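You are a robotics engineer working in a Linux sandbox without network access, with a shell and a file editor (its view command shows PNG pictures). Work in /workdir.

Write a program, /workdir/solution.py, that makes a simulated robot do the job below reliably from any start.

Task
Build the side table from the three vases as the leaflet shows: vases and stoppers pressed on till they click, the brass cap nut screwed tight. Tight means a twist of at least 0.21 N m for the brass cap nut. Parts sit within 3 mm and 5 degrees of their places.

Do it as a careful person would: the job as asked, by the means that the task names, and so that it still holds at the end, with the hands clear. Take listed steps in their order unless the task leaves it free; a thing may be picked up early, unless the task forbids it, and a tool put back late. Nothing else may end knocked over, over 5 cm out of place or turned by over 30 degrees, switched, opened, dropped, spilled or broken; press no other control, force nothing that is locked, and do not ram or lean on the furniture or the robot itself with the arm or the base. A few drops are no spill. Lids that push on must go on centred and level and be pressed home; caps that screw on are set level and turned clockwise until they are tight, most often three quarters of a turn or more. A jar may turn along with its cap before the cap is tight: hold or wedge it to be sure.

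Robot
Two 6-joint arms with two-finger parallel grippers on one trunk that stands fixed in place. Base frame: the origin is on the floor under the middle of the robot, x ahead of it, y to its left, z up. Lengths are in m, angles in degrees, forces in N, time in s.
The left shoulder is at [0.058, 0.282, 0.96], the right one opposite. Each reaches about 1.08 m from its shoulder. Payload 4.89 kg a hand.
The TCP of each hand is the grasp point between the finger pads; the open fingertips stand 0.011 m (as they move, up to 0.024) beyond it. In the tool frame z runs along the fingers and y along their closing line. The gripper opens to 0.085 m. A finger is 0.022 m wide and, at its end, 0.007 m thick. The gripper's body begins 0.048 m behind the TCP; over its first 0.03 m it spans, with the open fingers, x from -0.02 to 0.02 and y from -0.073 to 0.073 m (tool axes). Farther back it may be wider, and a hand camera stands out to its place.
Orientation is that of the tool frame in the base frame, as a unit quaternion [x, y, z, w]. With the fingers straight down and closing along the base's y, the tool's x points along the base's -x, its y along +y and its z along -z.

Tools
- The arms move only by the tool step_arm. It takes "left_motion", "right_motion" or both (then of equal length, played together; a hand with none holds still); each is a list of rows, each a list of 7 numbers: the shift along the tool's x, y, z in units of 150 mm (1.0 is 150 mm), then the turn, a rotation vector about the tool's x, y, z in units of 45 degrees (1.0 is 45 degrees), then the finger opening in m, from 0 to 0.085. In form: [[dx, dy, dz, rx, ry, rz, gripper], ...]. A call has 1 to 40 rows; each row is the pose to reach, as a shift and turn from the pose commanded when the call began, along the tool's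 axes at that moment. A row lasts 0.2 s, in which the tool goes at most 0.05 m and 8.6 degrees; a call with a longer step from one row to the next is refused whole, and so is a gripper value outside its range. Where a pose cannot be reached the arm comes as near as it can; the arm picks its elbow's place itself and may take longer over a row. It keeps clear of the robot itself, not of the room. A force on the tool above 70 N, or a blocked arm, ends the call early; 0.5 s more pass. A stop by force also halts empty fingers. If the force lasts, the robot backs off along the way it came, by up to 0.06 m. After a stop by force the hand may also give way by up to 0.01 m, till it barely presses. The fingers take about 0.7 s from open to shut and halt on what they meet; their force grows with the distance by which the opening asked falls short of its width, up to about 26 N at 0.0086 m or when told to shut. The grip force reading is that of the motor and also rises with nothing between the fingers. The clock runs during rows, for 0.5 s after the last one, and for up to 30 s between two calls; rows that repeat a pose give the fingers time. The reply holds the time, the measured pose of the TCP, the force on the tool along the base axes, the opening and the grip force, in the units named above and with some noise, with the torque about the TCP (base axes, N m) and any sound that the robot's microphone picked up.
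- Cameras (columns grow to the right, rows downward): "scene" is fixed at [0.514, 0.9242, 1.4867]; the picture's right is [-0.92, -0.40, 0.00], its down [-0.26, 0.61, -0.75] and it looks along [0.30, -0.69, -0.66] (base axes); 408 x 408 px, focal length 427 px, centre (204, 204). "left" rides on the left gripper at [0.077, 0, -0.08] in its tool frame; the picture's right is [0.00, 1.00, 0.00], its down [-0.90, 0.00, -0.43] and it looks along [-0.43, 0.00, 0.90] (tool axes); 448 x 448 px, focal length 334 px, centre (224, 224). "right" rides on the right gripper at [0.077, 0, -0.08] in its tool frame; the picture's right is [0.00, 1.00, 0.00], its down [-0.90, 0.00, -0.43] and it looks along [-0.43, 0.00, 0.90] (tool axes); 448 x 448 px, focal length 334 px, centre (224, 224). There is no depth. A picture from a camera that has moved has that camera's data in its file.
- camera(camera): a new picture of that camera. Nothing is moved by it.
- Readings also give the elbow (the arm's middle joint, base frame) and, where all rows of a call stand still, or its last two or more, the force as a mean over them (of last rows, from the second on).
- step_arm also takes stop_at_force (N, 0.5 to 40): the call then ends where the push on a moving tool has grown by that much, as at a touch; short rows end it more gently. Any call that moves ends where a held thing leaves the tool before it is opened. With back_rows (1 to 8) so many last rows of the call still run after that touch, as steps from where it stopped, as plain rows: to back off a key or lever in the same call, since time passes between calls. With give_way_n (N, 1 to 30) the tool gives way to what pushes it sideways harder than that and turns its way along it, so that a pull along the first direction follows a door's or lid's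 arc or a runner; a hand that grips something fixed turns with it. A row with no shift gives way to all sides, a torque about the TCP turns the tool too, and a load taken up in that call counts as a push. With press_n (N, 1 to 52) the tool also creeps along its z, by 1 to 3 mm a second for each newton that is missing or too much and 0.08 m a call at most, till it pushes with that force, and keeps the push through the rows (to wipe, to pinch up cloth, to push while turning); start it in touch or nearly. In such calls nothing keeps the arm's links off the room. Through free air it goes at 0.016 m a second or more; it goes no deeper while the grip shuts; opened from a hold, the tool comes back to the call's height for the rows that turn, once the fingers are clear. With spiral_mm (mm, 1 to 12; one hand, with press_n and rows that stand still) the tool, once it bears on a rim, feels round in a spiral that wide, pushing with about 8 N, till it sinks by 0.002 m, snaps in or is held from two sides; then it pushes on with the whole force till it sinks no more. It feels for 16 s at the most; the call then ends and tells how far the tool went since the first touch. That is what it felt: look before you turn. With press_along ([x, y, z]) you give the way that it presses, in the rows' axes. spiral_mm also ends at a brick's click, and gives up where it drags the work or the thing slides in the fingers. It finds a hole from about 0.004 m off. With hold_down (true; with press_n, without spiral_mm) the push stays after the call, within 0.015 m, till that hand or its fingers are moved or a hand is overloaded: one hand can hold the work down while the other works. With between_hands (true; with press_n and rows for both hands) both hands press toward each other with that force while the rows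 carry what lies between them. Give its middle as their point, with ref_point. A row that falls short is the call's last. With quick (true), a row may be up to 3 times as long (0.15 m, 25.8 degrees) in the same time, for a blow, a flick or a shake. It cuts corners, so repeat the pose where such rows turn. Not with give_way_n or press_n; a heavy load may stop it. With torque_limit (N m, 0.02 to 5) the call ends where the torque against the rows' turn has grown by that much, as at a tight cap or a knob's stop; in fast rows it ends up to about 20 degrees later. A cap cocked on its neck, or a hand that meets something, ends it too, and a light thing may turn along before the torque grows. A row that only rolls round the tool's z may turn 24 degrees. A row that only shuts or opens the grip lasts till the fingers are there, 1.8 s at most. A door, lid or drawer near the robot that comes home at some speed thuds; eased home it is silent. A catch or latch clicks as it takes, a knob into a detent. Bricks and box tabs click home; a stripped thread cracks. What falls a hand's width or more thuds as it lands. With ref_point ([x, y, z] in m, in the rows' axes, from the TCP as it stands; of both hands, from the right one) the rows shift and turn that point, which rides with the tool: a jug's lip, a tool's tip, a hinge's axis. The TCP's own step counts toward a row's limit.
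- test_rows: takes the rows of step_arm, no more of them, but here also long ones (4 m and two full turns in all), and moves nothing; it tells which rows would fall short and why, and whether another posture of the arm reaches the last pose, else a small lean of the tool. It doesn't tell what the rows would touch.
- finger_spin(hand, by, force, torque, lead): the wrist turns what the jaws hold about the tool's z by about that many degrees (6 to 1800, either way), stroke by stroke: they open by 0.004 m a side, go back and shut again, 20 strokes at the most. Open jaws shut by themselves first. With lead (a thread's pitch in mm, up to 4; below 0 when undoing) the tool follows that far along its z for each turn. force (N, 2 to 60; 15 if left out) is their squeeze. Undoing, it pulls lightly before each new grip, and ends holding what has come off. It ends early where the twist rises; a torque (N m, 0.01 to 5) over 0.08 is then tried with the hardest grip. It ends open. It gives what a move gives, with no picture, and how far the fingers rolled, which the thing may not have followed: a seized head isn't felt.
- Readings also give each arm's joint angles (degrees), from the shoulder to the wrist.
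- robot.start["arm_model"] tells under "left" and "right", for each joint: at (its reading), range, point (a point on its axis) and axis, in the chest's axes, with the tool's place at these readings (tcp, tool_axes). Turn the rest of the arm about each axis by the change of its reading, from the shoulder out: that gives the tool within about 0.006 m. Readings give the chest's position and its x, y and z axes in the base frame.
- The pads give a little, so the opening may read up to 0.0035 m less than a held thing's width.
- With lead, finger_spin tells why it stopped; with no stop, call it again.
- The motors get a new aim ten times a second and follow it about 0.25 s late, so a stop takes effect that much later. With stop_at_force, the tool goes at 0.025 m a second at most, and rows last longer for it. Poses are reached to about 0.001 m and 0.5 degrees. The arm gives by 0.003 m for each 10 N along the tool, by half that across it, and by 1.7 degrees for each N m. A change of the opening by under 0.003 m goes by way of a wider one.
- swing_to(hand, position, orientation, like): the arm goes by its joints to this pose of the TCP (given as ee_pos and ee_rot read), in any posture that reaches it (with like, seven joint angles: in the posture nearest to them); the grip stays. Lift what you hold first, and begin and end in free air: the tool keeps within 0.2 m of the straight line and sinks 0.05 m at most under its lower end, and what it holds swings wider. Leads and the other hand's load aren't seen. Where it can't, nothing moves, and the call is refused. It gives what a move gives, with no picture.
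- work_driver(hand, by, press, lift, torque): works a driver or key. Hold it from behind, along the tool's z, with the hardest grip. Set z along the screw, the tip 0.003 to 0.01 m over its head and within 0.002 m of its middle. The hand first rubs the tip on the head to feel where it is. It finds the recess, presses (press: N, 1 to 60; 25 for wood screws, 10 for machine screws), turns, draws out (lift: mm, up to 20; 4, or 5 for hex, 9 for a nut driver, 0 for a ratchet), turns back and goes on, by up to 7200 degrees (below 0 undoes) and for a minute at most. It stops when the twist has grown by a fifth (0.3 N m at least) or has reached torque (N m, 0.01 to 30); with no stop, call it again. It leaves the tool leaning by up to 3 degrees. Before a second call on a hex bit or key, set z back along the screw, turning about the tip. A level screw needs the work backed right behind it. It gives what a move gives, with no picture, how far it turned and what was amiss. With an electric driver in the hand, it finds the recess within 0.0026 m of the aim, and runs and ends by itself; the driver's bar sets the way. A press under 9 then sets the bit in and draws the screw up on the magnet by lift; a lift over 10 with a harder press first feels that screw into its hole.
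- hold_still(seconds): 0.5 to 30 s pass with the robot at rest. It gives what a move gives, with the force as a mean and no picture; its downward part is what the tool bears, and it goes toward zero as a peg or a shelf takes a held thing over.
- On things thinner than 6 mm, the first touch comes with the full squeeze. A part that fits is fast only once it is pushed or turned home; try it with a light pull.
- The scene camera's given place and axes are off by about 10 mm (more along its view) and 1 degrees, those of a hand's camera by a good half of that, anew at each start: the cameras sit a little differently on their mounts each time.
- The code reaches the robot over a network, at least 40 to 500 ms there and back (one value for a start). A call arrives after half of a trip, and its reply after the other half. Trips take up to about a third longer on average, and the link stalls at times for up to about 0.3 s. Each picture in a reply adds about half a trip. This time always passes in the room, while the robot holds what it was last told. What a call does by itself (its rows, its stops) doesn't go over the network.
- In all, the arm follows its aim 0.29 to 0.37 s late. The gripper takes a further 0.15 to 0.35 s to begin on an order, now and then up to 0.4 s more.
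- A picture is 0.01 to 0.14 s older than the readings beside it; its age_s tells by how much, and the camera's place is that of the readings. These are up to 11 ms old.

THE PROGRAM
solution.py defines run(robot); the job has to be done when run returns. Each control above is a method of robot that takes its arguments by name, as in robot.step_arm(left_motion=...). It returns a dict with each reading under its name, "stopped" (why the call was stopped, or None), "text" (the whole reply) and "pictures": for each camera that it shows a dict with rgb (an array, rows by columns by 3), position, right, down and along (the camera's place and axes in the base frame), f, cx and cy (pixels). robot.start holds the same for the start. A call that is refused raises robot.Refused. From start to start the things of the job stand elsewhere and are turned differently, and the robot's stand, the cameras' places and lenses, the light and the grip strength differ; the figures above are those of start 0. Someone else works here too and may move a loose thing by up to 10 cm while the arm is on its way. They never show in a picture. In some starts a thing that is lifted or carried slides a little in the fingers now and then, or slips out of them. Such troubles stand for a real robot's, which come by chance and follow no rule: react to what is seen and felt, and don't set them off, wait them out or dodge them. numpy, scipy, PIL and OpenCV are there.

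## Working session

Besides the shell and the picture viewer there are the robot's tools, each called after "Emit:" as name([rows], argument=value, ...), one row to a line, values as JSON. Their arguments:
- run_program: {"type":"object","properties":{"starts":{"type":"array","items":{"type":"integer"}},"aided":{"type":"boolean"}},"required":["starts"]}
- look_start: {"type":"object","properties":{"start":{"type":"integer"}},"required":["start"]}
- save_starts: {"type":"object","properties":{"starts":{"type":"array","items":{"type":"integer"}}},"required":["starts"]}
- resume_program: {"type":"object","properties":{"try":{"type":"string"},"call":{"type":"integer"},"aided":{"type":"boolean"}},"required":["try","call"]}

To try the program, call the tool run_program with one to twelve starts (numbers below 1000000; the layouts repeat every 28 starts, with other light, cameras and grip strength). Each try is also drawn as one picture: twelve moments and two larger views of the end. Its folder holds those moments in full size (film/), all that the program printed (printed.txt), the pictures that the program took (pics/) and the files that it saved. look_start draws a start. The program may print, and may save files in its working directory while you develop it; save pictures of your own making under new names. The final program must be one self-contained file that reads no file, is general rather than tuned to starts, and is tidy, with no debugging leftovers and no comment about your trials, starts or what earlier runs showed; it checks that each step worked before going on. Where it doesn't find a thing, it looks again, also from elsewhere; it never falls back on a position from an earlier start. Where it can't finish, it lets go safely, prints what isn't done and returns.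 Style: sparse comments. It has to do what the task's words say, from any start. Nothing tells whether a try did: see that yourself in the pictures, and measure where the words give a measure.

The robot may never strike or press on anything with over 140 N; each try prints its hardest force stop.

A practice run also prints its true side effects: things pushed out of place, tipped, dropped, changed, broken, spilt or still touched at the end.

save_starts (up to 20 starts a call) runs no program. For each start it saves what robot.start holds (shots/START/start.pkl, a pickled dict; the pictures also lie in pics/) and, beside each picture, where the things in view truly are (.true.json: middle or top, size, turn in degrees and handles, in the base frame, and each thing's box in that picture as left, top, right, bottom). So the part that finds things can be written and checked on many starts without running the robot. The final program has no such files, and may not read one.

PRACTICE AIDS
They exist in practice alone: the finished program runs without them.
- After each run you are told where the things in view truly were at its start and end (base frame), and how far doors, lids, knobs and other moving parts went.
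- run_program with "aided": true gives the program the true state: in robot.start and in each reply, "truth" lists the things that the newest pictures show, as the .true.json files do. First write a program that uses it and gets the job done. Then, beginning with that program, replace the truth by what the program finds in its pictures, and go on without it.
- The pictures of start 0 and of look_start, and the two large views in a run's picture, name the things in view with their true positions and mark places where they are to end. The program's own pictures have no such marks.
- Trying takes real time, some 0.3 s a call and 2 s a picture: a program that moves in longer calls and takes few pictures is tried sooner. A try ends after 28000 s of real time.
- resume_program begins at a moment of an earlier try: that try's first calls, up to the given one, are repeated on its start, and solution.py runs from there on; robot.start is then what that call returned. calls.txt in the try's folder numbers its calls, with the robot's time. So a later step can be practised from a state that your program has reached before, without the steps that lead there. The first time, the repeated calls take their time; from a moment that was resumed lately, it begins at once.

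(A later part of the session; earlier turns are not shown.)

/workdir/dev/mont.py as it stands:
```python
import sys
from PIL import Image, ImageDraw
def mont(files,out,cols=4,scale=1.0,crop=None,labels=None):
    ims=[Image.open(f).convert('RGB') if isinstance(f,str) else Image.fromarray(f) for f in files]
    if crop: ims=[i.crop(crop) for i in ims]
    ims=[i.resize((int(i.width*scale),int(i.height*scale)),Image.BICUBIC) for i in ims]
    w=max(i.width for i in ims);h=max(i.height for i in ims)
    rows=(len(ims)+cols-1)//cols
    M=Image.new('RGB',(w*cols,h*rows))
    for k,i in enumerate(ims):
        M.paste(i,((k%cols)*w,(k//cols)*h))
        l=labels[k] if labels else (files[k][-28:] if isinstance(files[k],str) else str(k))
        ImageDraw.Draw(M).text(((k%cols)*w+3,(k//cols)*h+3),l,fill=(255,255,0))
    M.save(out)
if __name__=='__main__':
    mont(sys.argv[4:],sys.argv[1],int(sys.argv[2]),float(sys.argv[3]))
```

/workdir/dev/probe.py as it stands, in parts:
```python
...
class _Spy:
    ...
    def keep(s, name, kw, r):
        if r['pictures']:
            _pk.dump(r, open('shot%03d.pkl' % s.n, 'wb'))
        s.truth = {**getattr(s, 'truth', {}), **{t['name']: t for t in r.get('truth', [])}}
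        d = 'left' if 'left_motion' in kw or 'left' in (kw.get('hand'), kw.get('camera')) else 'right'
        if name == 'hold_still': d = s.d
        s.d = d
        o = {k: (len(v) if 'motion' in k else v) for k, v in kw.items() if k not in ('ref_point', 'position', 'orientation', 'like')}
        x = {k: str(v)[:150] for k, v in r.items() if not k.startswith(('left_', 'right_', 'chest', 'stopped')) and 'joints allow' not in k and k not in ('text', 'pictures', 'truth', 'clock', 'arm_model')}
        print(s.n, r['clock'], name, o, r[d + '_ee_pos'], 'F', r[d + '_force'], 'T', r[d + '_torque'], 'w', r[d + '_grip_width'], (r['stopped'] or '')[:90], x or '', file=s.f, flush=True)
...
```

Emit:
run_program(starts=[0,41,74,93], aided=true)

```text
start 0: the program crashed; ended at 0 s after 0 calls; force stops 0; side effects: none; picture: runs/012_start0/film.png
truly, at the start (base frame, m): round table base middle [0.822, 0.285, 0.763], turned -102.0 degrees; oak table top middle [0.75, 0.55, 0.796], turned -90.0 degrees; white vase middle [0.882, 0.056, 0.806], turned -89.0 degrees; white stopper middle [0.64, 0.049, 0.762], turned -59.0 degrees; teal vase middle [0.853, -0.084, 0.799], turned 159.0 degrees; teal stopper middle [0.732, -0.081, 0.762], turned 115.0 degrees; yellow vase middle [0.751, 0.089, 0.792], turned -8.0 degrees; yellow stopper middle [0.644, -0.047, 0.764], turned 60.0 degrees; brass cap nut middle [0.658, 0.134, 0.748], turned -55.0 degrees
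truly, at the end (base frame, m): round table base middle [0.822, 0.285, 0.763], turned -102.0 degrees; oak table top middle [0.75, 0.55, 0.796], turned -90.0 degrees; white vase middle [0.882, 0.056, 0.806], turned -89.0 degrees; white stopper middle [0.64, 0.049, 0.762], turned -59.0 degrees; teal vase middle [0.853, -0.084, 0.799], turned 159.0 degrees; teal stopper middle [0.732, -0.081, 0.762], turned 115.0 degrees; yellow vase middle [0.751, 0.089, 0.792], turned -8.0 degrees; yellow stopper middle [0.644, -0.047, 0.764], turned 60.0 degrees; brass cap nut middle [0.658, 0.134, 0.748], turned -55.0 degrees
Traceback (most recent call last):
  File "solution.py", line 109, in run
    _spy = _Spy(robot); t = _tm.process_time()
  File "solution.py", line 86, in __init__
    s.f = open('log.txt', 'w'); s.keep('start', {}, robot.start)
                                ~~~~~~^^^^^^^^^^^^^^^^^^^^^^^^^^
  File "solution.py", line 90, in keep
    s.truth = {**getattr(s, 'truth', {}), **{t['name']: t for t in r.get('truth', [])}}
              ^^^^^^^^^^^^^^^^^^^^^^^^^^^^^^^^^^^^^^^^^^^^^^^^^^^^^^^^^^^^^^^^^^^^^^^^^
TypeError: 'function' object is not a mapping

start 41: the program crashed; ended at 0 s after 0 calls; force stops 0; side effects: none; picture: runs/012_start41/film.png
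truly, at the start (base frame, m): round table base middle [0.806, 0.168, 0.763], turned -98.0 degrees; oak table top middle [0.75, 0.45, 0.796], turned -90.0 degrees; white vase middle [0.883, -0.043, 0.806], turned -90.0 degrees; white stopper middle [1.005, -0.089, 0.762], turned 24.0 degrees; teal vase middle [0.832, -0.183, 0.799], turned -5.0 degrees; teal stopper middle [0.725, -0.197, 0.762], turned -65.0 degrees; yellow vase middle [0.711, -0.035, 0.792], turned -104.0 degrees; yellow stopper middle [0.635, 0.057, 0.764], turned 85.0 degrees; brass cap nut middle [0.645, -0.133, 0.748], turned 105.0 degrees
truly, at the end (base frame, m): round table base middle [0.806, 0.168, 0.763], turned -98.0 degrees; oak table top middle [0.75, 0.45, 0.796], turned -90.0 degrees; white vase middle [0.883, -0.043, 0.806], turned -90.0 degrees; white stopper middle [1.005, -0.089, 0.762], turned 24.0 degrees; teal vase middle [0.832, -0.183, 0.799], turned -5.0 degrees; teal stopper middle [0.725, -0.197, 0.762], turned -65.0 degrees; yellow vase middle [0.711, -0.035, 0.792], turned -104.0 degrees; yellow stopper middle [0.635, 0.057, 0.764], turned 85.0 degrees; brass cap nut middle [0.645, -0.133, 0.748], turned 105.0 degrees
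Traceback (most recent call last):
  File "solution.py", line 109, in run
    _spy = _Spy(robot); t = _tm.process_time()
  File "solution.py", line 86, in __init__
    s.f = open('log.txt', 'w'); s.keep('start', {}, robot.start)
                                ~~~~~~^^^^^^^^^^^^^^^^^^^^^^^^^^
  File "solution.py", line 90, in keep
    s.truth = {**getattr(s, 'truth', {}), **{t['name']: t for t in r.get('truth', [])}}
              ^^^^^^^^^^^^^^^^^^^^^^^^^^^^^^^^^^^^^^^^^^^^^^^^^^^^^^^^^^^^^^^^^^^^^^^^^
TypeError: 'function' object is not a mapping

start 74: the program crashed; ended at 0 s after 0 calls; force stops 0; side effects: none; picture: runs/012_start74/film.png
truly, at the start (base frame, m): round table base middle [0.891, 0.197, 0.763], turned -91.0 degrees; oak table top middle [0.85, 0.45, 0.796], turned -90.0 degrees; white vase middle [1.017, -0.027, 0.806], turned -71.0 degrees; white stopper middle [0.733, 0.007, 0.762], turned 78.0 degrees; teal vase middle [0.915, -0.211, 0.799], turned -72.0 degrees; teal stopper middle [0.815, -0.096, 0.762], turned -164.0 degrees; yellow vase middle [0.854, 0.007, 0.792], turned -20.0 degrees; yellow stopper middle [0.776, -0.208, 0.764], turned 166.0 degrees; brass cap nut middle [0.699, -0.224, 0.748], turned 30.0 degrees
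truly, at the end (base frame, m): round table base middle [0.891, 0.197, 0.763], turned -91.0 degrees; oak table top middle [0.85, 0.45, 0.796], turned -90.0 degrees; white vase middle [1.017, -0.027, 0.806], turned -71.0 degrees; white stopper middle [0.733, 0.007, 0.762], turned 78.0 degrees; teal vase middle [0.915, -0.211, 0.799], turned -72.0 degrees; teal stopper middle [0.815, -0.096, 0.762], turned -164.0 degrees; yellow vase middle [0.854, 0.007, 0.792], turned -20.0 degrees; yellow stopper middle [0.776, -0.208, 0.764], turned 166.0 degrees; brass cap nut middle [0.699, -0.224, 0.748], turned 30.0 degrees
Traceback (most recent call last):
  File "solution.py", line 109, in run
    _spy = _Spy(robot); t = _tm.process_time()
  File "solution.py", line 86, in __init__
    s.f = open('log.txt', 'w'); s.keep('start', {}, robot.start)
                                ~~~~~~^^^^^^^^^^^^^^^^^^^^^^^^^^
  File "solution.py", line 90, in keep
    s.truth = {**getattr(s, 'truth', {}), **{t['name']: t for t in r.get('truth', [])}}
              ^^^^^^^^^^^^^^^^^^^^^^^^^^^^^^^^^^^^^^^^^^^^^^^^^^^^^^^^^^^^^^^^^^^^^^^^^
TypeError: 'function' object is not a mapping

start 93: the program crashed; ended at 0 s after 0 calls; force stops 0; side effects: none; picture: runs/012_start93/film.png
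truly, at the start (base frame, m): round table base middle [0.735, 0.075, 0.763], turned -87.0 degrees; oak table top middle [0.75, 0.35, 0.796], turned -90.0 degrees; white vase middle [0.983, -0.084, 0.806], turned -60.0 degrees; white stopper middle [0.752, -0.21, 0.762], turned -84.0 degrees; teal vase middle [0.854, -0.231, 0.799], turned 96.0 degrees; teal stopper middle [0.741, -0.313, 0.762], turned 179.0 degrees; yellow vase middle [0.661, -0.118, 0.792], turned -88.0 degrees; yellow stopper middle [0.625, -0.246, 0.764], turned -88.0 degrees; brass cap nut middle [0.682, -0.317, 0.748], turned 179.0 degrees; leaflet middle [0.998, 0.32, 0.887], turned -91.0 degrees
truly, at the end (base frame, m): round table base middle [0.735, 0.075, 0.763], turned -87.0 degrees; oak table top middle [0.75, 0.35, 0.796], turned -90.0 degrees; white vase middle [0.983, -0.084, 0.806], turned -60.0 degrees; white stopper middle [0.752, -0.21, 0.762], turned -84.0 degrees; teal vase middle [0.854, -0.231, 0.799], turned 96.0 degrees; teal stopper middle [0.741, -0.313, 0.762], turned 179.0 degrees; yellow vase middle [0.661, -0.118, 0.792], turned -88.0 degrees; yellow stopper middle [0.625, -0.246, 0.764], turned -88.0 degrees; brass cap nut middle [0.682, -0.317, 0.748], turned 179.0 degrees; leaflet middle [0.998, 0.32, 0.887], turned -91.0 degrees
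Traceback (most recent call last):
  File "solution.py", line 109, in run
    _spy = _Spy(robot); t = _tm.process_time()
  File "solution.py", line 86, in __init__
    s.f = open('log.txt', 'w'); s.keep('start', {}, robot.start)
                                ~~~~~~^^^^^^^^^^^^^^^^^^^^^^^^^^
  File "solution.py", line 90, in keep
    s.truth = {**getattr(s, 'truth', {}), **{t['name']: t for t in r.get('truth', [])}}
              ^^^^^^^^^^^^^^^^^^^^^^^^^^^^^^^^^^^^^^^^^^^^^^^^^^^^^^^^^^^^^^^^^^^^^^^^^
TypeError: 'function' object is not a mapping
```

```bash
cd /workdir; ls runs; grep -h "err" runs/*_start0/log.txt; grep -h "reach\|stopped" runs/01[2-5]*/log.txt | cut -c1-300; python3 dev/mont.py view/a.png 5 0.7 $(ls runs/*_start41/pics/*.png | tail -n 10)
```

```text
003_start1
004_start1
005_start1
006_start1
007_start1
008_start1
009_start1
010_start1
011_start1
012_start0
012_start41
012_start74
012_start93
```

View /workdir/view/a.png

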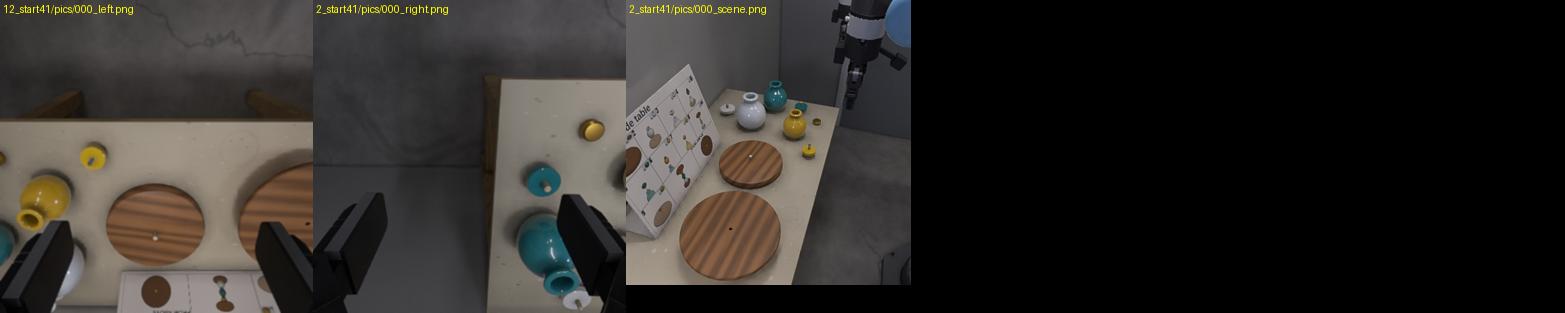

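```bash
cd /workdir; sed -i "s/s.n = 0$/s.n = 0; s.truth = {}; s.d = 'left'/" dev/probe.py solution.py; rm -rf runs/012*
```

```text
(no output)
```

Emit:
run_program(starts=[0,41,74], aided=true)

```text
start 0: the program crashed; ended at 2 s after 2 calls; force stops 0; side effects: none; picture: runs/013_start0/film.png
truly, at the start (base frame, m): round table base middle [0.822, 0.285, 0.763], turned -102.0 degrees; oak table top middle [0.75, 0.55, 0.796], turned -90.0 degrees; white vase middle [0.882, 0.056, 0.806], turned -89.0 degrees; white stopper middle [0.64, 0.049, 0.762], turned -59.0 degrees; teal vase middle [0.853, -0.084, 0.799], turned 159.0 degrees; teal stopper middle [0.732, -0.081, 0.762], turned 115.0 degrees; yellow vase middle [0.751, 0.089, 0.792], turned -8.0 degrees; yellow stopper middle [0.644, -0.047, 0.764], turned 60.0 degrees; brass cap nut middle [0.658, 0.134, 0.748], turned -55.0 degrees
truly, at the end (base frame, m): round table base middle [0.822, 0.285, 0.763], turned -102.0 degrees; oak table top middle [0.75, 0.55, 0.796], turned -90.0 degrees; white vase middle [0.882, 0.056, 0.806], turned -89.0 degrees; white stopper middle [0.64, 0.049, 0.762], turned -59.0 degrees; teal vase middle [0.853, -0.084, 0.799], turned 159.0 degrees; teal stopper middle [0.732, -0.081, 0.762], turned 115.0 degrees; yellow vase middle [0.751, 0.089, 0.792], turned -8.0 degrees; yellow stopper middle [0.644, -0.047, 0.764], turned 60.0 degrees; brass cap nut middle [0.658, 0.134, 0.748], turned -55.0 degrees
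Traceback (most recent call last):
  File "solution.py", line 110, in run
    _run(_spy)
    ~~~~^^^^^^
  File "solution.py", line 62, in run
    L.go([0.66,0.36,1.2,0,0,0]); robot.camera(camera='left')
                                 ~~~~~~~~~~~~^^^^^^^^^^^^^^^
  File "solution.py", line 99, in call
    r = getattr(s._r, name)(**kw); s.n += 1; s.keep(name, kw, r); return r
                                             ~~~~~~^^^^^^^^^^^^^
  File "solution.py", line 96, in keep
    print(s.n, r['clock'], name, o, r[d + '_ee_pos'], 'F', r[d + '_force'], 'T', r[d + '_torque'], 'w', r[d + '_grip_width'], (r['stopped'] or '')[:90], x or '', file=s.f, flush=True)
               ~^^^^^^^^^
KeyError: 'clock'

start 41: the program crashed; ended at 2 s after 2 calls; force stops 0; side effects: none; picture: runs/013_start41/film.png
truly, at the start (base frame, m): round table base middle [0.806, 0.168, 0.763], turned -98.0 degrees; oak table top middle [0.75, 0.45, 0.796], turned -90.0 degrees; white vase middle [0.883, -0.043, 0.806], turned -90.0 degrees; white stopper middle [1.005, -0.089, 0.762], turned 24.0 degrees; teal vase middle [0.832, -0.183, 0.799], turned -5.0 degrees; teal stopper middle [0.725, -0.197, 0.762], turned -65.0 degrees; yellow vase middle [0.711, -0.035, 0.792], turned -104.0 degrees; yellow stopper middle [0.635, 0.057, 0.764], turned 85.0 degrees; brass cap nut middle [0.645, -0.133, 0.748], turned 105.0 degrees
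truly, at the end (base frame, m): round table base middle [0.806, 0.168, 0.763], turned -98.0 degrees; oak table top middle [0.75, 0.45, 0.796], turned -90.0 degrees; white vase middle [0.883, -0.043, 0.806], turned -90.0 degrees; white stopper middle [1.005, -0.089, 0.762], turned 24.0 degrees; teal vase middle [0.832, -0.183, 0.799], turned -5.0 degrees; teal stopper middle [0.725, -0.197, 0.762], turned -65.0 degrees; yellow vase middle [0.711, -0.035, 0.792], turned -104.0 degrees; yellow stopper middle [0.635, 0.057, 0.764], turned 85.0 degrees; brass cap nut middle [0.645, -0.133, 0.748], turned 105.0 degrees
Traceback (most recent call last):
  File "solution.py", line 110, in run
    _run(_spy)
    ~~~~^^^^^^
  File "solution.py", line 62, in run
    L.go([0.66,0.36,1.2,0,0,0]); robot.camera(camera='left')
                                 ~~~~~~~~~~~~^^^^^^^^^^^^^^^
  File "solution.py", line 99, in call
    r = getattr(s._r, name)(**kw); s.n += 1; s.keep(name, kw, r); return r
                                             ~~~~~~^^^^^^^^^^^^^
  File "solution.py", line 96, in keep
    print(s.n, r['clock'], name, o, r[d + '_ee_pos'], 'F', r[d + '_force'], 'T', r[d + '_torque'], 'w', r[d + '_grip_width'], (r['stopped'] or '')[:90], x or '', file=s.f, flush=True)
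               ~^^^^^^^^^
KeyError: 'clock'

start 74: the program crashed; ended at 3 s after 2 calls; force stops 0; side effects: none; picture: runs/013_start74/film.png
truly, at the start (base frame, m): round table base middle [0.891, 0.197, 0.763], turned -91.0 degrees; oak table top middle [0.85, 0.45, 0.796], turned -90.0 degrees; white vase middle [1.017, -0.027, 0.806], turned -71.0 degrees; white stopper middle [0.733, 0.007, 0.762], turned 78.0 degrees; teal vase middle [0.915, -0.211, 0.799], turned -72.0 degrees; teal stopper middle [0.815, -0.096, 0.762], turned -164.0 degrees; yellow vase middle [0.854, 0.007, 0.792], turned -20.0 degrees; yellow stopper middle [0.776, -0.208, 0.764], turned 166.0 degrees; brass cap nut middle [0.699, -0.224, 0.748], turned 30.0 degrees
truly, at the end (base frame, m): round table base middle [0.891, 0.197, 0.763], turned -91.0 degrees; oak table top middle [0.85, 0.45, 0.796], turned -90.0 degrees; white vase middle [1.017, -0.027, 0.806], turned -71.0 degrees; white stopper middle [0.733, 0.007, 0.762], turned 78.0 degrees; teal vase middle [0.915, -0.211, 0.799], turned -72.0 degrees; teal stopper middle [0.815, -0.096, 0.762], turned -164.0 degrees; yellow vase middle [0.854, 0.007, 0.792], turned -20.0 degrees; yellow stopper middle [0.776, -0.208, 0.764], turned 166.0 degrees; brass cap nut middle [0.699, -0.224, 0.748], turned 30.0 degrees
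Traceback (most recent call last):
  File "solution.py", line 110, in run
    _run(_spy)
    ~~~~^^^^^^
  File "solution.py", line 62, in run
    L.go([0.66,0.36,1.2,0,0,0]); robot.camera(camera='left')
                                 ~~~~~~~~~~~~^^^^^^^^^^^^^^^
  File "solution.py", line 99, in call
    r = getattr(s._r, name)(**kw); s.n += 1; s.keep(name, kw, r); return r
                                             ~~~~~~^^^^^^^^^^^^^
  File "solution.py", line 96, in keep
    print(s.n, r['clock'], name, o, r[d + '_ee_pos'], 'F', r[d + '_force'], 'T', r[d + '_torque'], 'w', r[d + '_grip_width'], (r['stopped'] or '')[:90], x or '', file=s.f, flush=True)
               ~^^^^^^^^^
KeyError: 'clock'
```

```bash
cd /workdir; ls runs | tail -3; grep -h "err" runs/*_start0/log.txt; grep -h "reach\|stopped" runs/01[2-5]*/log.txt | cut -c1-300; python3 dev/mont.py view/a.png 5 0.7 $(ls runs/*_start41/pics/*.png | tail -n 10)
```

```text
013_start0
013_start41
013_start74
```

View /workdir/view/a.png

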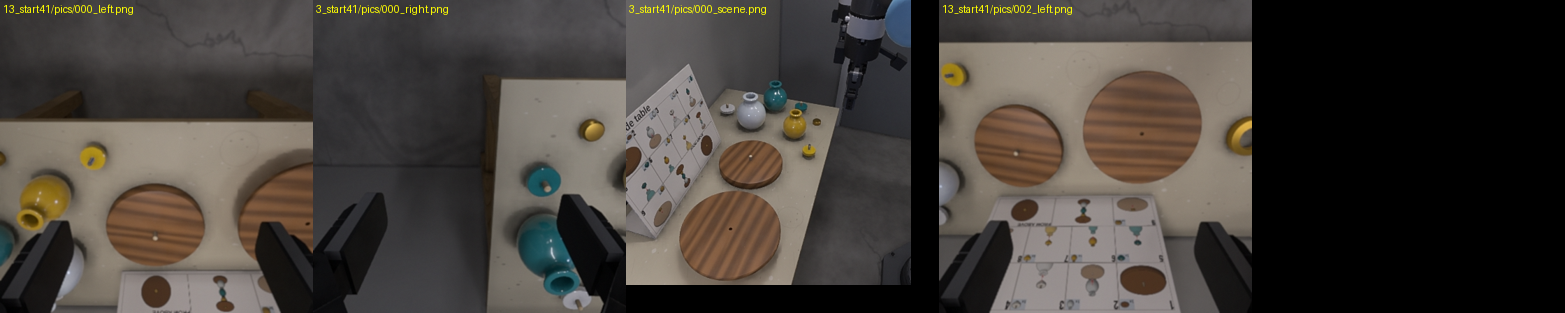

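```bash
cd /workdir; python3 -c "
import pickle;r=pickle.load(open('runs/013_start0/shot002.pkl','rb'));print(r.keys(),r['text'])"; python3 - <<'E'
for f in ['dev/probe.py','solution.py']:
    s=open(f).read()
    s=s.replace("        if r['pictures']:\n","        r = {**{k: v for k, v in s.last.items() if k.startswith(('left_', 'right_', 'clock'))}, **r}; s.last = r\n        if r['pictures']:\n").replace("s.n = 0;","s.n = 0; s.last = {};")
    open(f,'w').write(s)
E
rm -rf runs/013*
```

```text
dict_keys(['stopped', 'text', 'taken', 'truth', 'pictures']) taken
```

Emit:
run_program(starts=[0], aided=true)

```text
start 0: the program crashed; ended at 32 s after 23 calls; force stops 0; side effects: none; picture: runs/014_start0/film.png
truly, at the start (base frame, m): round table base middle [0.822, 0.285, 0.763], turned -102.0 degrees; oak table top middle [0.75, 0.55, 0.796], turned -90.0 degrees; white vase middle [0.882, 0.056, 0.806], turned -89.0 degrees; white stopper middle [0.64, 0.049, 0.762], turned -59.0 degrees; teal vase middle [0.853, -0.084, 0.799], turned 159.0 degrees; teal stopper middle [0.732, -0.081, 0.762], turned 115.0 degrees; yellow vase middle [0.751, 0.089, 0.792], turned -8.0 degrees; yellow stopper middle [0.644, -0.047, 0.764], turned 60.0 degrees; brass cap nut middle [0.658, 0.134, 0.748], turned -55.0 degrees
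truly, at the end (base frame, m): round table base middle [0.822, 0.285, 0.763], turned -102.0 degrees; oak table top middle [0.75, 0.55, 0.796], turned -90.0 degrees; white vase middle [0.882, 0.056, 0.806], turned -89.0 degrees; white stopper middle [0.64, 0.049, 0.762], turned -59.0 degrees; teal vase middle [0.853, -0.084, 0.799], turned 159.0 degrees; teal stopper middle [0.732, -0.081, 0.762], turned 115.0 degrees; yellow vase middle [0.751, 0.089, 0.792], turned -8.0 degrees; brass cap nut middle [0.658, 0.134, 0.748], turned -55.0 degrees; leaflet middle [1.024, 0.43, 0.887], turned -90.0 degrees
Traceback (most recent call last):
  File "solution.py", line 111, in run
    _run(_spy)
    ~~~~^^^^^^
  File "solution.py", line 75, in run
    L.go([0.65,0.3,1.1,15,45,180])
    ~~~~^^^^^^^^^^^^^^^^^^^^^^^^^^
  File "solution.py", line 53, in go
    s.rows(rows+rows[-1:]); s.pose=goal
    ~~~~~~^^^^^^^^^^^^^^^^
  File "solution.py", line 47, in rows
    s.r = s.robot.step_arm(**{s.side+'_motion': np.array(rows).tolist()})
          ~~~~~~~~~~~~~~~~^^^^^^^^^^^^^^^^^^^^^^^^^^^^^^^^^^^^^^^^^^^^^^^
  File "solution.py", line 100, in call
    r = getattr(s._r, name)(**kw); s.n += 1; s.keep(name, kw, r); return r
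Refused: row 1 steps farther than a row can; nothing moved
```

```bash
cd /workdir; ls runs | tail -1; grep -h "err" runs/*_start0/log.txt; grep -h "reach\|stopped" runs/01[2-5]*/log.txt | cut -c1-300; python3 dev/mont.py view/a.png 5 0.7 $(ls runs/*_start0/pics/*.png | tail -n 10)
```

```text
014_start0
12 19.8 step_arm {'right_motion': 10} [0.6564, 0.1271, 0.9221] F [0.1, 1.4, -0.6] T [0.0, 0.02, -0.01] w 0.0852  {'right hand out of reach, approached as far as the arm can': "row 9 (row 9: the arm would meet the robot's body; short by 0.019 m and 4.0 degrees)"}
14 20.7 step_arm {'right_motion': 16} [0.6567, 0.1262, 0.922] F [-0.3, 0.2, -0.5] T [0.0, 0.0, -0.01] w 0.0852  {'right hand out of reach, approached as far as the arm can': "row 1 (row 1: the arm would meet the robot's body; short by 0.039 m and 3.0 degrees)"}
19 30.9 step_arm {'left_motion': 6} [0.7626, 0.2782, 0.8889] F [-0.3, 0.3, -0.4] T [-0.01, -0.03, 0.02] w 0.0853  {'left hand out of reach, approached as far as the arm can': 'row 5 (row 5: the arm would meet the other arm; short by 0.012 m and 0.0 degrees)'}
21 32.3 step_arm {'left_motion': 18} [0.7565, 0.3029, 0.8907] F [-0.7, -0.4, -0.2] T [-0.02, 0.01, 0.0] w 0.0853  {'left hand out of reach, approached as far as the arm can': 'row 3 (row 3: joint 6 at its end (1 is at the shoulder); short by 0.006 m and 2.0 degrees)'}
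```

View /workdir/view/a.png

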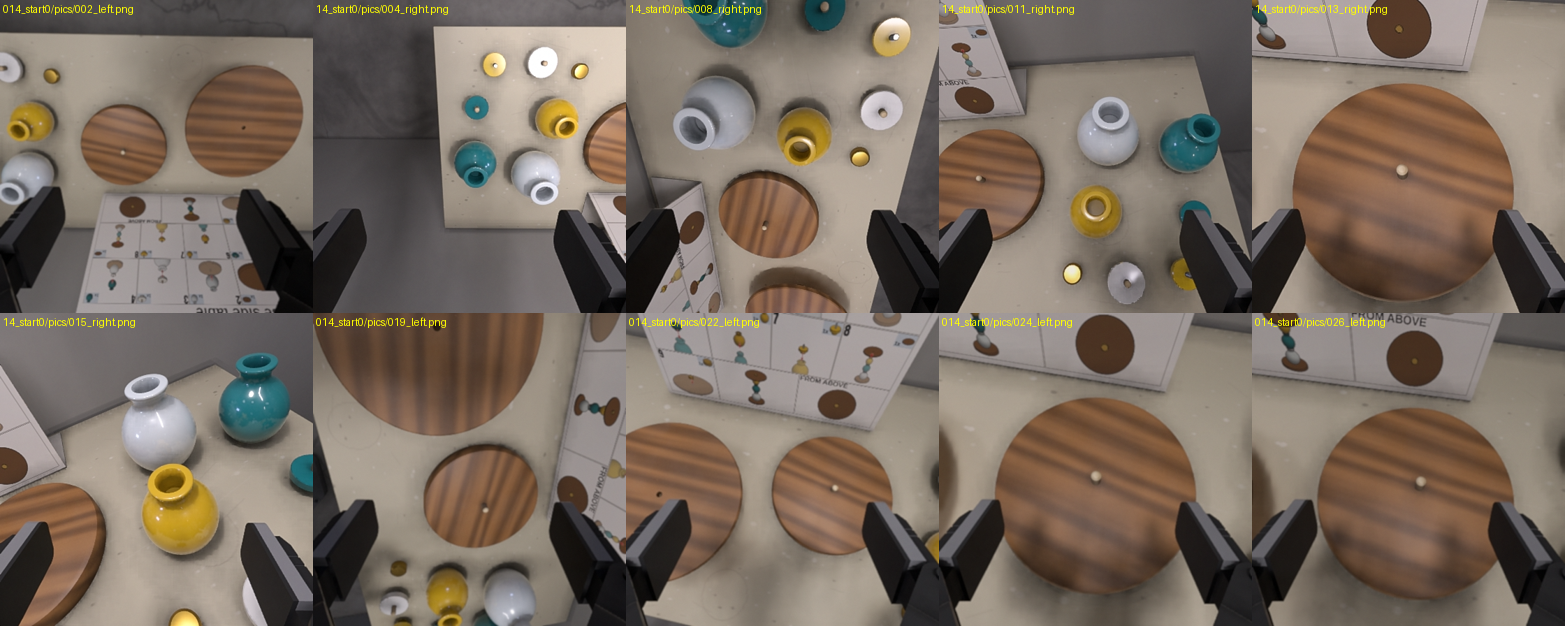

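```bash
cd /workdir && ls && cat src/a_head.py && cat dev/probe.py && cat solution.py | head -150
```

```text
dev
pics
runs
shots
solution.py
src
start0
view
"""Builds the vase side table: base, three vases with stoppers, oak top, cap nut."""
import itertools

import cv2
import numpy as np
from scipy.ndimage import map_coordinates, maximum_filter
from scipy.optimize import least_squares
from scipy.spatial.transform import Rotation

UP = np.array([0.0, 0.0, 1.0])
TABLE = 0.74
OPEN = 0.085


class Trouble(Exception):
    """A step did not work."""


def unit(v):
    return v / np.maximum(np.linalg.norm(v, axis=-1, keepdims=True), 1e-12)


def turn(vector):
    return Rotation.from_rotvec(vector).as_matrix()


def turn_of(matrix):
    return Rotation.from_matrix(matrix).as_rotvec()


def heading(yaw):
    return np.array([np.cos(np.radians(yaw)), np.sin(np.radians(yaw)), 0.0])


import pickle as _pk, zlib as _zl, time as _tm
np.set_printoptions(suppress=True, precision=4, linewidth=200)
class _Spy:
    def __init__(s, robot):
        s._r = robot; s.start = robot.start; s.Refused = robot.Refused; s.n = 0; s.last = {}; s.truth = {}; s.d = 'left'
        s.f = open('log.txt', 'w'); s.keep('start', {}, robot.start)
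    def keep(s, name, kw, r):
        r = {**{k: v for k, v in s.last.items() if k.startswith(('left_', 'right_', 'clock'))}, **r}; s.last = r
        if r['pictures']:
            _pk.dump(r, open('shot%03d.pkl' % s.n, 'wb'))
        s.truth = {**getattr(s, 'truth', {}), **{t['name']: t for t in r.get('truth', [])}}
        d = 'left' if 'left_motion' in kw or 'left' in (kw.get('hand'), kw.get('camera')) else 'right'
        if name == 'hold_still': d = s.d
        s.d = d
        o = {k: (len(v) if 'motion' in k else v) for k, v in kw.items() if k not in ('ref_point', 'position', 'orientation', 'like')}
        x = {k: str(v)[:150] for k, v in r.items() if not k.startswith(('left_', 'right_', 'chest', 'stopped')) and 'joints allow' not in k and k not in ('text', 'pictures', 'truth', 'clock', 'arm_model')}
        print(s.n, r['clock'], name, o, r[d + '_ee_pos'], 'F', r[d + '_force'], 'T', r[d + '_torque'], 'w', r[d + '_grip_width'], (r['stopped'] or '')[:90], x or '', file=s.f, flush=True)
    def __getattr__(s, name):
        def call(**kw):
            r = getattr(s._r, name)(**kw); s.n += 1; s.keep(name, kw, r); return r
        return call
def note(*a):
    print('   #', *a, file=_spy.f, flush=True)
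def true(name):
    t = _spy.truth.get(name)
    return (t['centre'], t['tilt'], t['foot_top_z'][0]) if t else ''
_run = run
def run(robot):
    global _spy
    _spy = _Spy(robot); t = _tm.process_time()
    _run(_spy)
    note('cpu', _tm.process_time() - t)
"""Builds the vase side table: base, three vases with stoppers, oak top, cap nut."""
import itertools

import cv2
import numpy as np
from scipy.ndimage import map_coordinates, maximum_filter
from scipy.optimize import least_squares
from scipy.spatial.transform import Rotation

UP = np.array([0.0, 0.0, 1.0])
TABLE = 0.74
OPEN = 0.085


class Trouble(Exception):
    """A step did not work."""


def unit(v):
    return v / np.maximum(np.linalg.norm(v, axis=-1, keepdims=True), 1e-12)


def turn(vector):
    return Rotation.from_rotvec(vector).as_matrix()


def turn_of(matrix):
    return Rotation.from_matrix(matrix).as_rotvec()


def heading(yaw):
    return np.array([np.cos(np.radians(yaw)), np.sin(np.radians(yaw)), 0.0])


def frame(pose):
    yaw, tilt, roll = np.moveaxis(np.asarray(pose, float)[..., 3:], -1, 0)
    return Rotation.from_euler("ZYZ", np.stack([yaw, 180 - tilt, roll], -1), degrees=True).as_matrix()
class Arm:
    def __init__(s, robot, side):
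        s.robot, s.side, s.r = robot, side, robot.start
        s.pose = np.r_[s.p, 0, 0, 0]
    @property
    def p(s): return np.array(s.r[s.side+'_ee_pos'])
    @property
    def R(s): return Rotation.from_quat(s.r[s.side+'_ee_rot']).as_matrix()
    def rows(s, rows):
        s.r = s.robot.step_arm(**{s.side+'_motion': np.array(rows).tolist()})
    def go(s, goal):
        goal=np.array(goal,float); a=np.r_[s.p,s.pose[3:]]
        n=int(max(np.linalg.norm((goal-a)[:3])/0.04,np.abs((goal-a)[3:]).sum()/7.5))+1
        P=np.linspace(a,goal,n+1)[1:]
        rows=[[*((p[:3]-s.p)@s.R/0.15),*np.degrees(turn_of(s.R.T@frame(p)))/45,OPEN] for p in P]
        s.rows(rows+rows[-1:]); s.pose=goal
    def look(s,t,dist,yaw,tilt,roll):
        R=frame([0,0,0,yaw,tilt,roll])
        s.go([*(np.array(t)-R@(np.array([0.077,0,-0.08])+dist*np.array([-0.43,0,0.9]))),yaw,tilt,roll])
        s.robot.camera(camera=s.side); note(s.r[s.side+'_joint angles'])
def run(robot):
    T={t['name']:np.array(t['centre']) for t in robot.start['truth']}
    L,R=Arm(robot,'left'),Arm(robot,'right')
    b=T['round table base']
    L.go([0.66,0.36,1.2,0,0,0]); robot.camera(camera='left')
    R.go([0.68,-0.1,1.2,0,0,0]); robot.camera(camera='right')
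    L.go([0.5,0.55,1.15,0,0,0])
    R.look(b+[-0.03,-0.15,0],0.42,0,10,-90)
    R.look(b+[0.03,-0.2,0],0.45,-5,45,-180)
    R.look(b+[0.02,0,0],0.24,5,45,-180)
    R.look(b+[0.0,-0.22,0.03],0.33,-20,70,-165)
    R.go([0.55,-0.4,1.15,-30,45,-180])
    L.look(b+[-0.03,0.08,0],0.38,0,10,90)
    L.look(b+[0.03,0.1,0],0.42,10,45,180)
    L.look(b+[0.02,0,0],0.24,10,45,180)
    L.look(b+[0.0,0,0.03],0.33,-50,75,150)
    if b[1]>0.28:
        L.go([0.65,0.3,1.1,15,45,180])
        p,M=L.p,L.R
        for d,w in [(0,0)]*2+[(0.0005,0)]*4+[(0.002,0)]*4+[(0.006,0)]*4+[(-0.02,0)]*4+[(0.045,0),(-0.045,0)]*2+[(0,0.2)]*3+[(0,1)]*3+[(0,5),(0,-5)]*2:
            L.rows([[0,0,d/0.15,0,w/45,0,OPEN]]*2)
            p=p+M@[0,0,d]; M=M@turn([0,np.radians(w),0])
            note('err',d,w,np.round((L.p-p)@M*1000,1),np.round(np.degrees(turn_of(M.T@L.R)),2))
import pickle as _pk, zlib as _zl, time as _tm
np.set_printoptions(suppress=True, precision=4, linewidth=200)
class _Spy:
    def __init__(s, robot):
        s._r = robot; s.start = robot.start; s.Refused = robot.Refused; s.n = 0; s.last = {}; s.truth = {}; s.d = 'left'
        s.f = open('log.txt', 'w'); s.keep('start', {}, robot.start)
    def keep(s, name, kw, r):
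        r = {**{k: v for k, v in s.last.items() if k.startswith(('left_', 'right_', 'clock'))}, **r}; s.last = r
        if r['pictures']:
            _pk.dump(r, open('shot%03d.pkl' % s.n, 'wb'))
        s.truth = {**getattr(s, 'truth', {}), **{t['name']: t for t in r.get('truth', [])}}
        d = 'left' if 'left_motion' in kw or 'left' in (kw.get('hand'), kw.get('camera')) else 'right'
        if name == 'hold_still': d = s.d
        s.d = d
        o = {k: (len(v) if 'motion' in k else v) for k, v in kw.items() if k not in ('ref_point', 'position', 'orientation', 'like')}
        x = {k: str(v)[:150] for k, v in r.items() if not k.startswith(('left_', 'right_', 'chest', 'stopped')) and 'joints allow' not in k and k not in ('text', 'pictures', 'truth', 'clock', 'arm_model')}
        print(s.n, r['clock'], name, o, r[d + '_ee_pos'], 'F', r[d + '_force'], 'T', r[d + '_torque'], 'w', r[d + '_grip_width'], (r['stopped'] or '')[:90], x or '', file=s.f, flush=True)
    def __getattr__(s, name):
        def call(**kw):
            r = getattr(s._r, name)(**kw); s.n += 1; s.keep(name, kw, r); return r
        return call
def note(*a):
    print('   #', *a, file=_spy.f, flush=True)
def true(name):
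    t = _spy.truth.get(name)
    return (t['centre'], t['tilt'], t['foot_top_z'][0]) if t else ''
_run = run
def run(robot):
    global _spy
    _spy = _Spy(robot); t = _tm.process_time()
    _run(_spy)
    note('cpu', _tm.process_time() - t)
```

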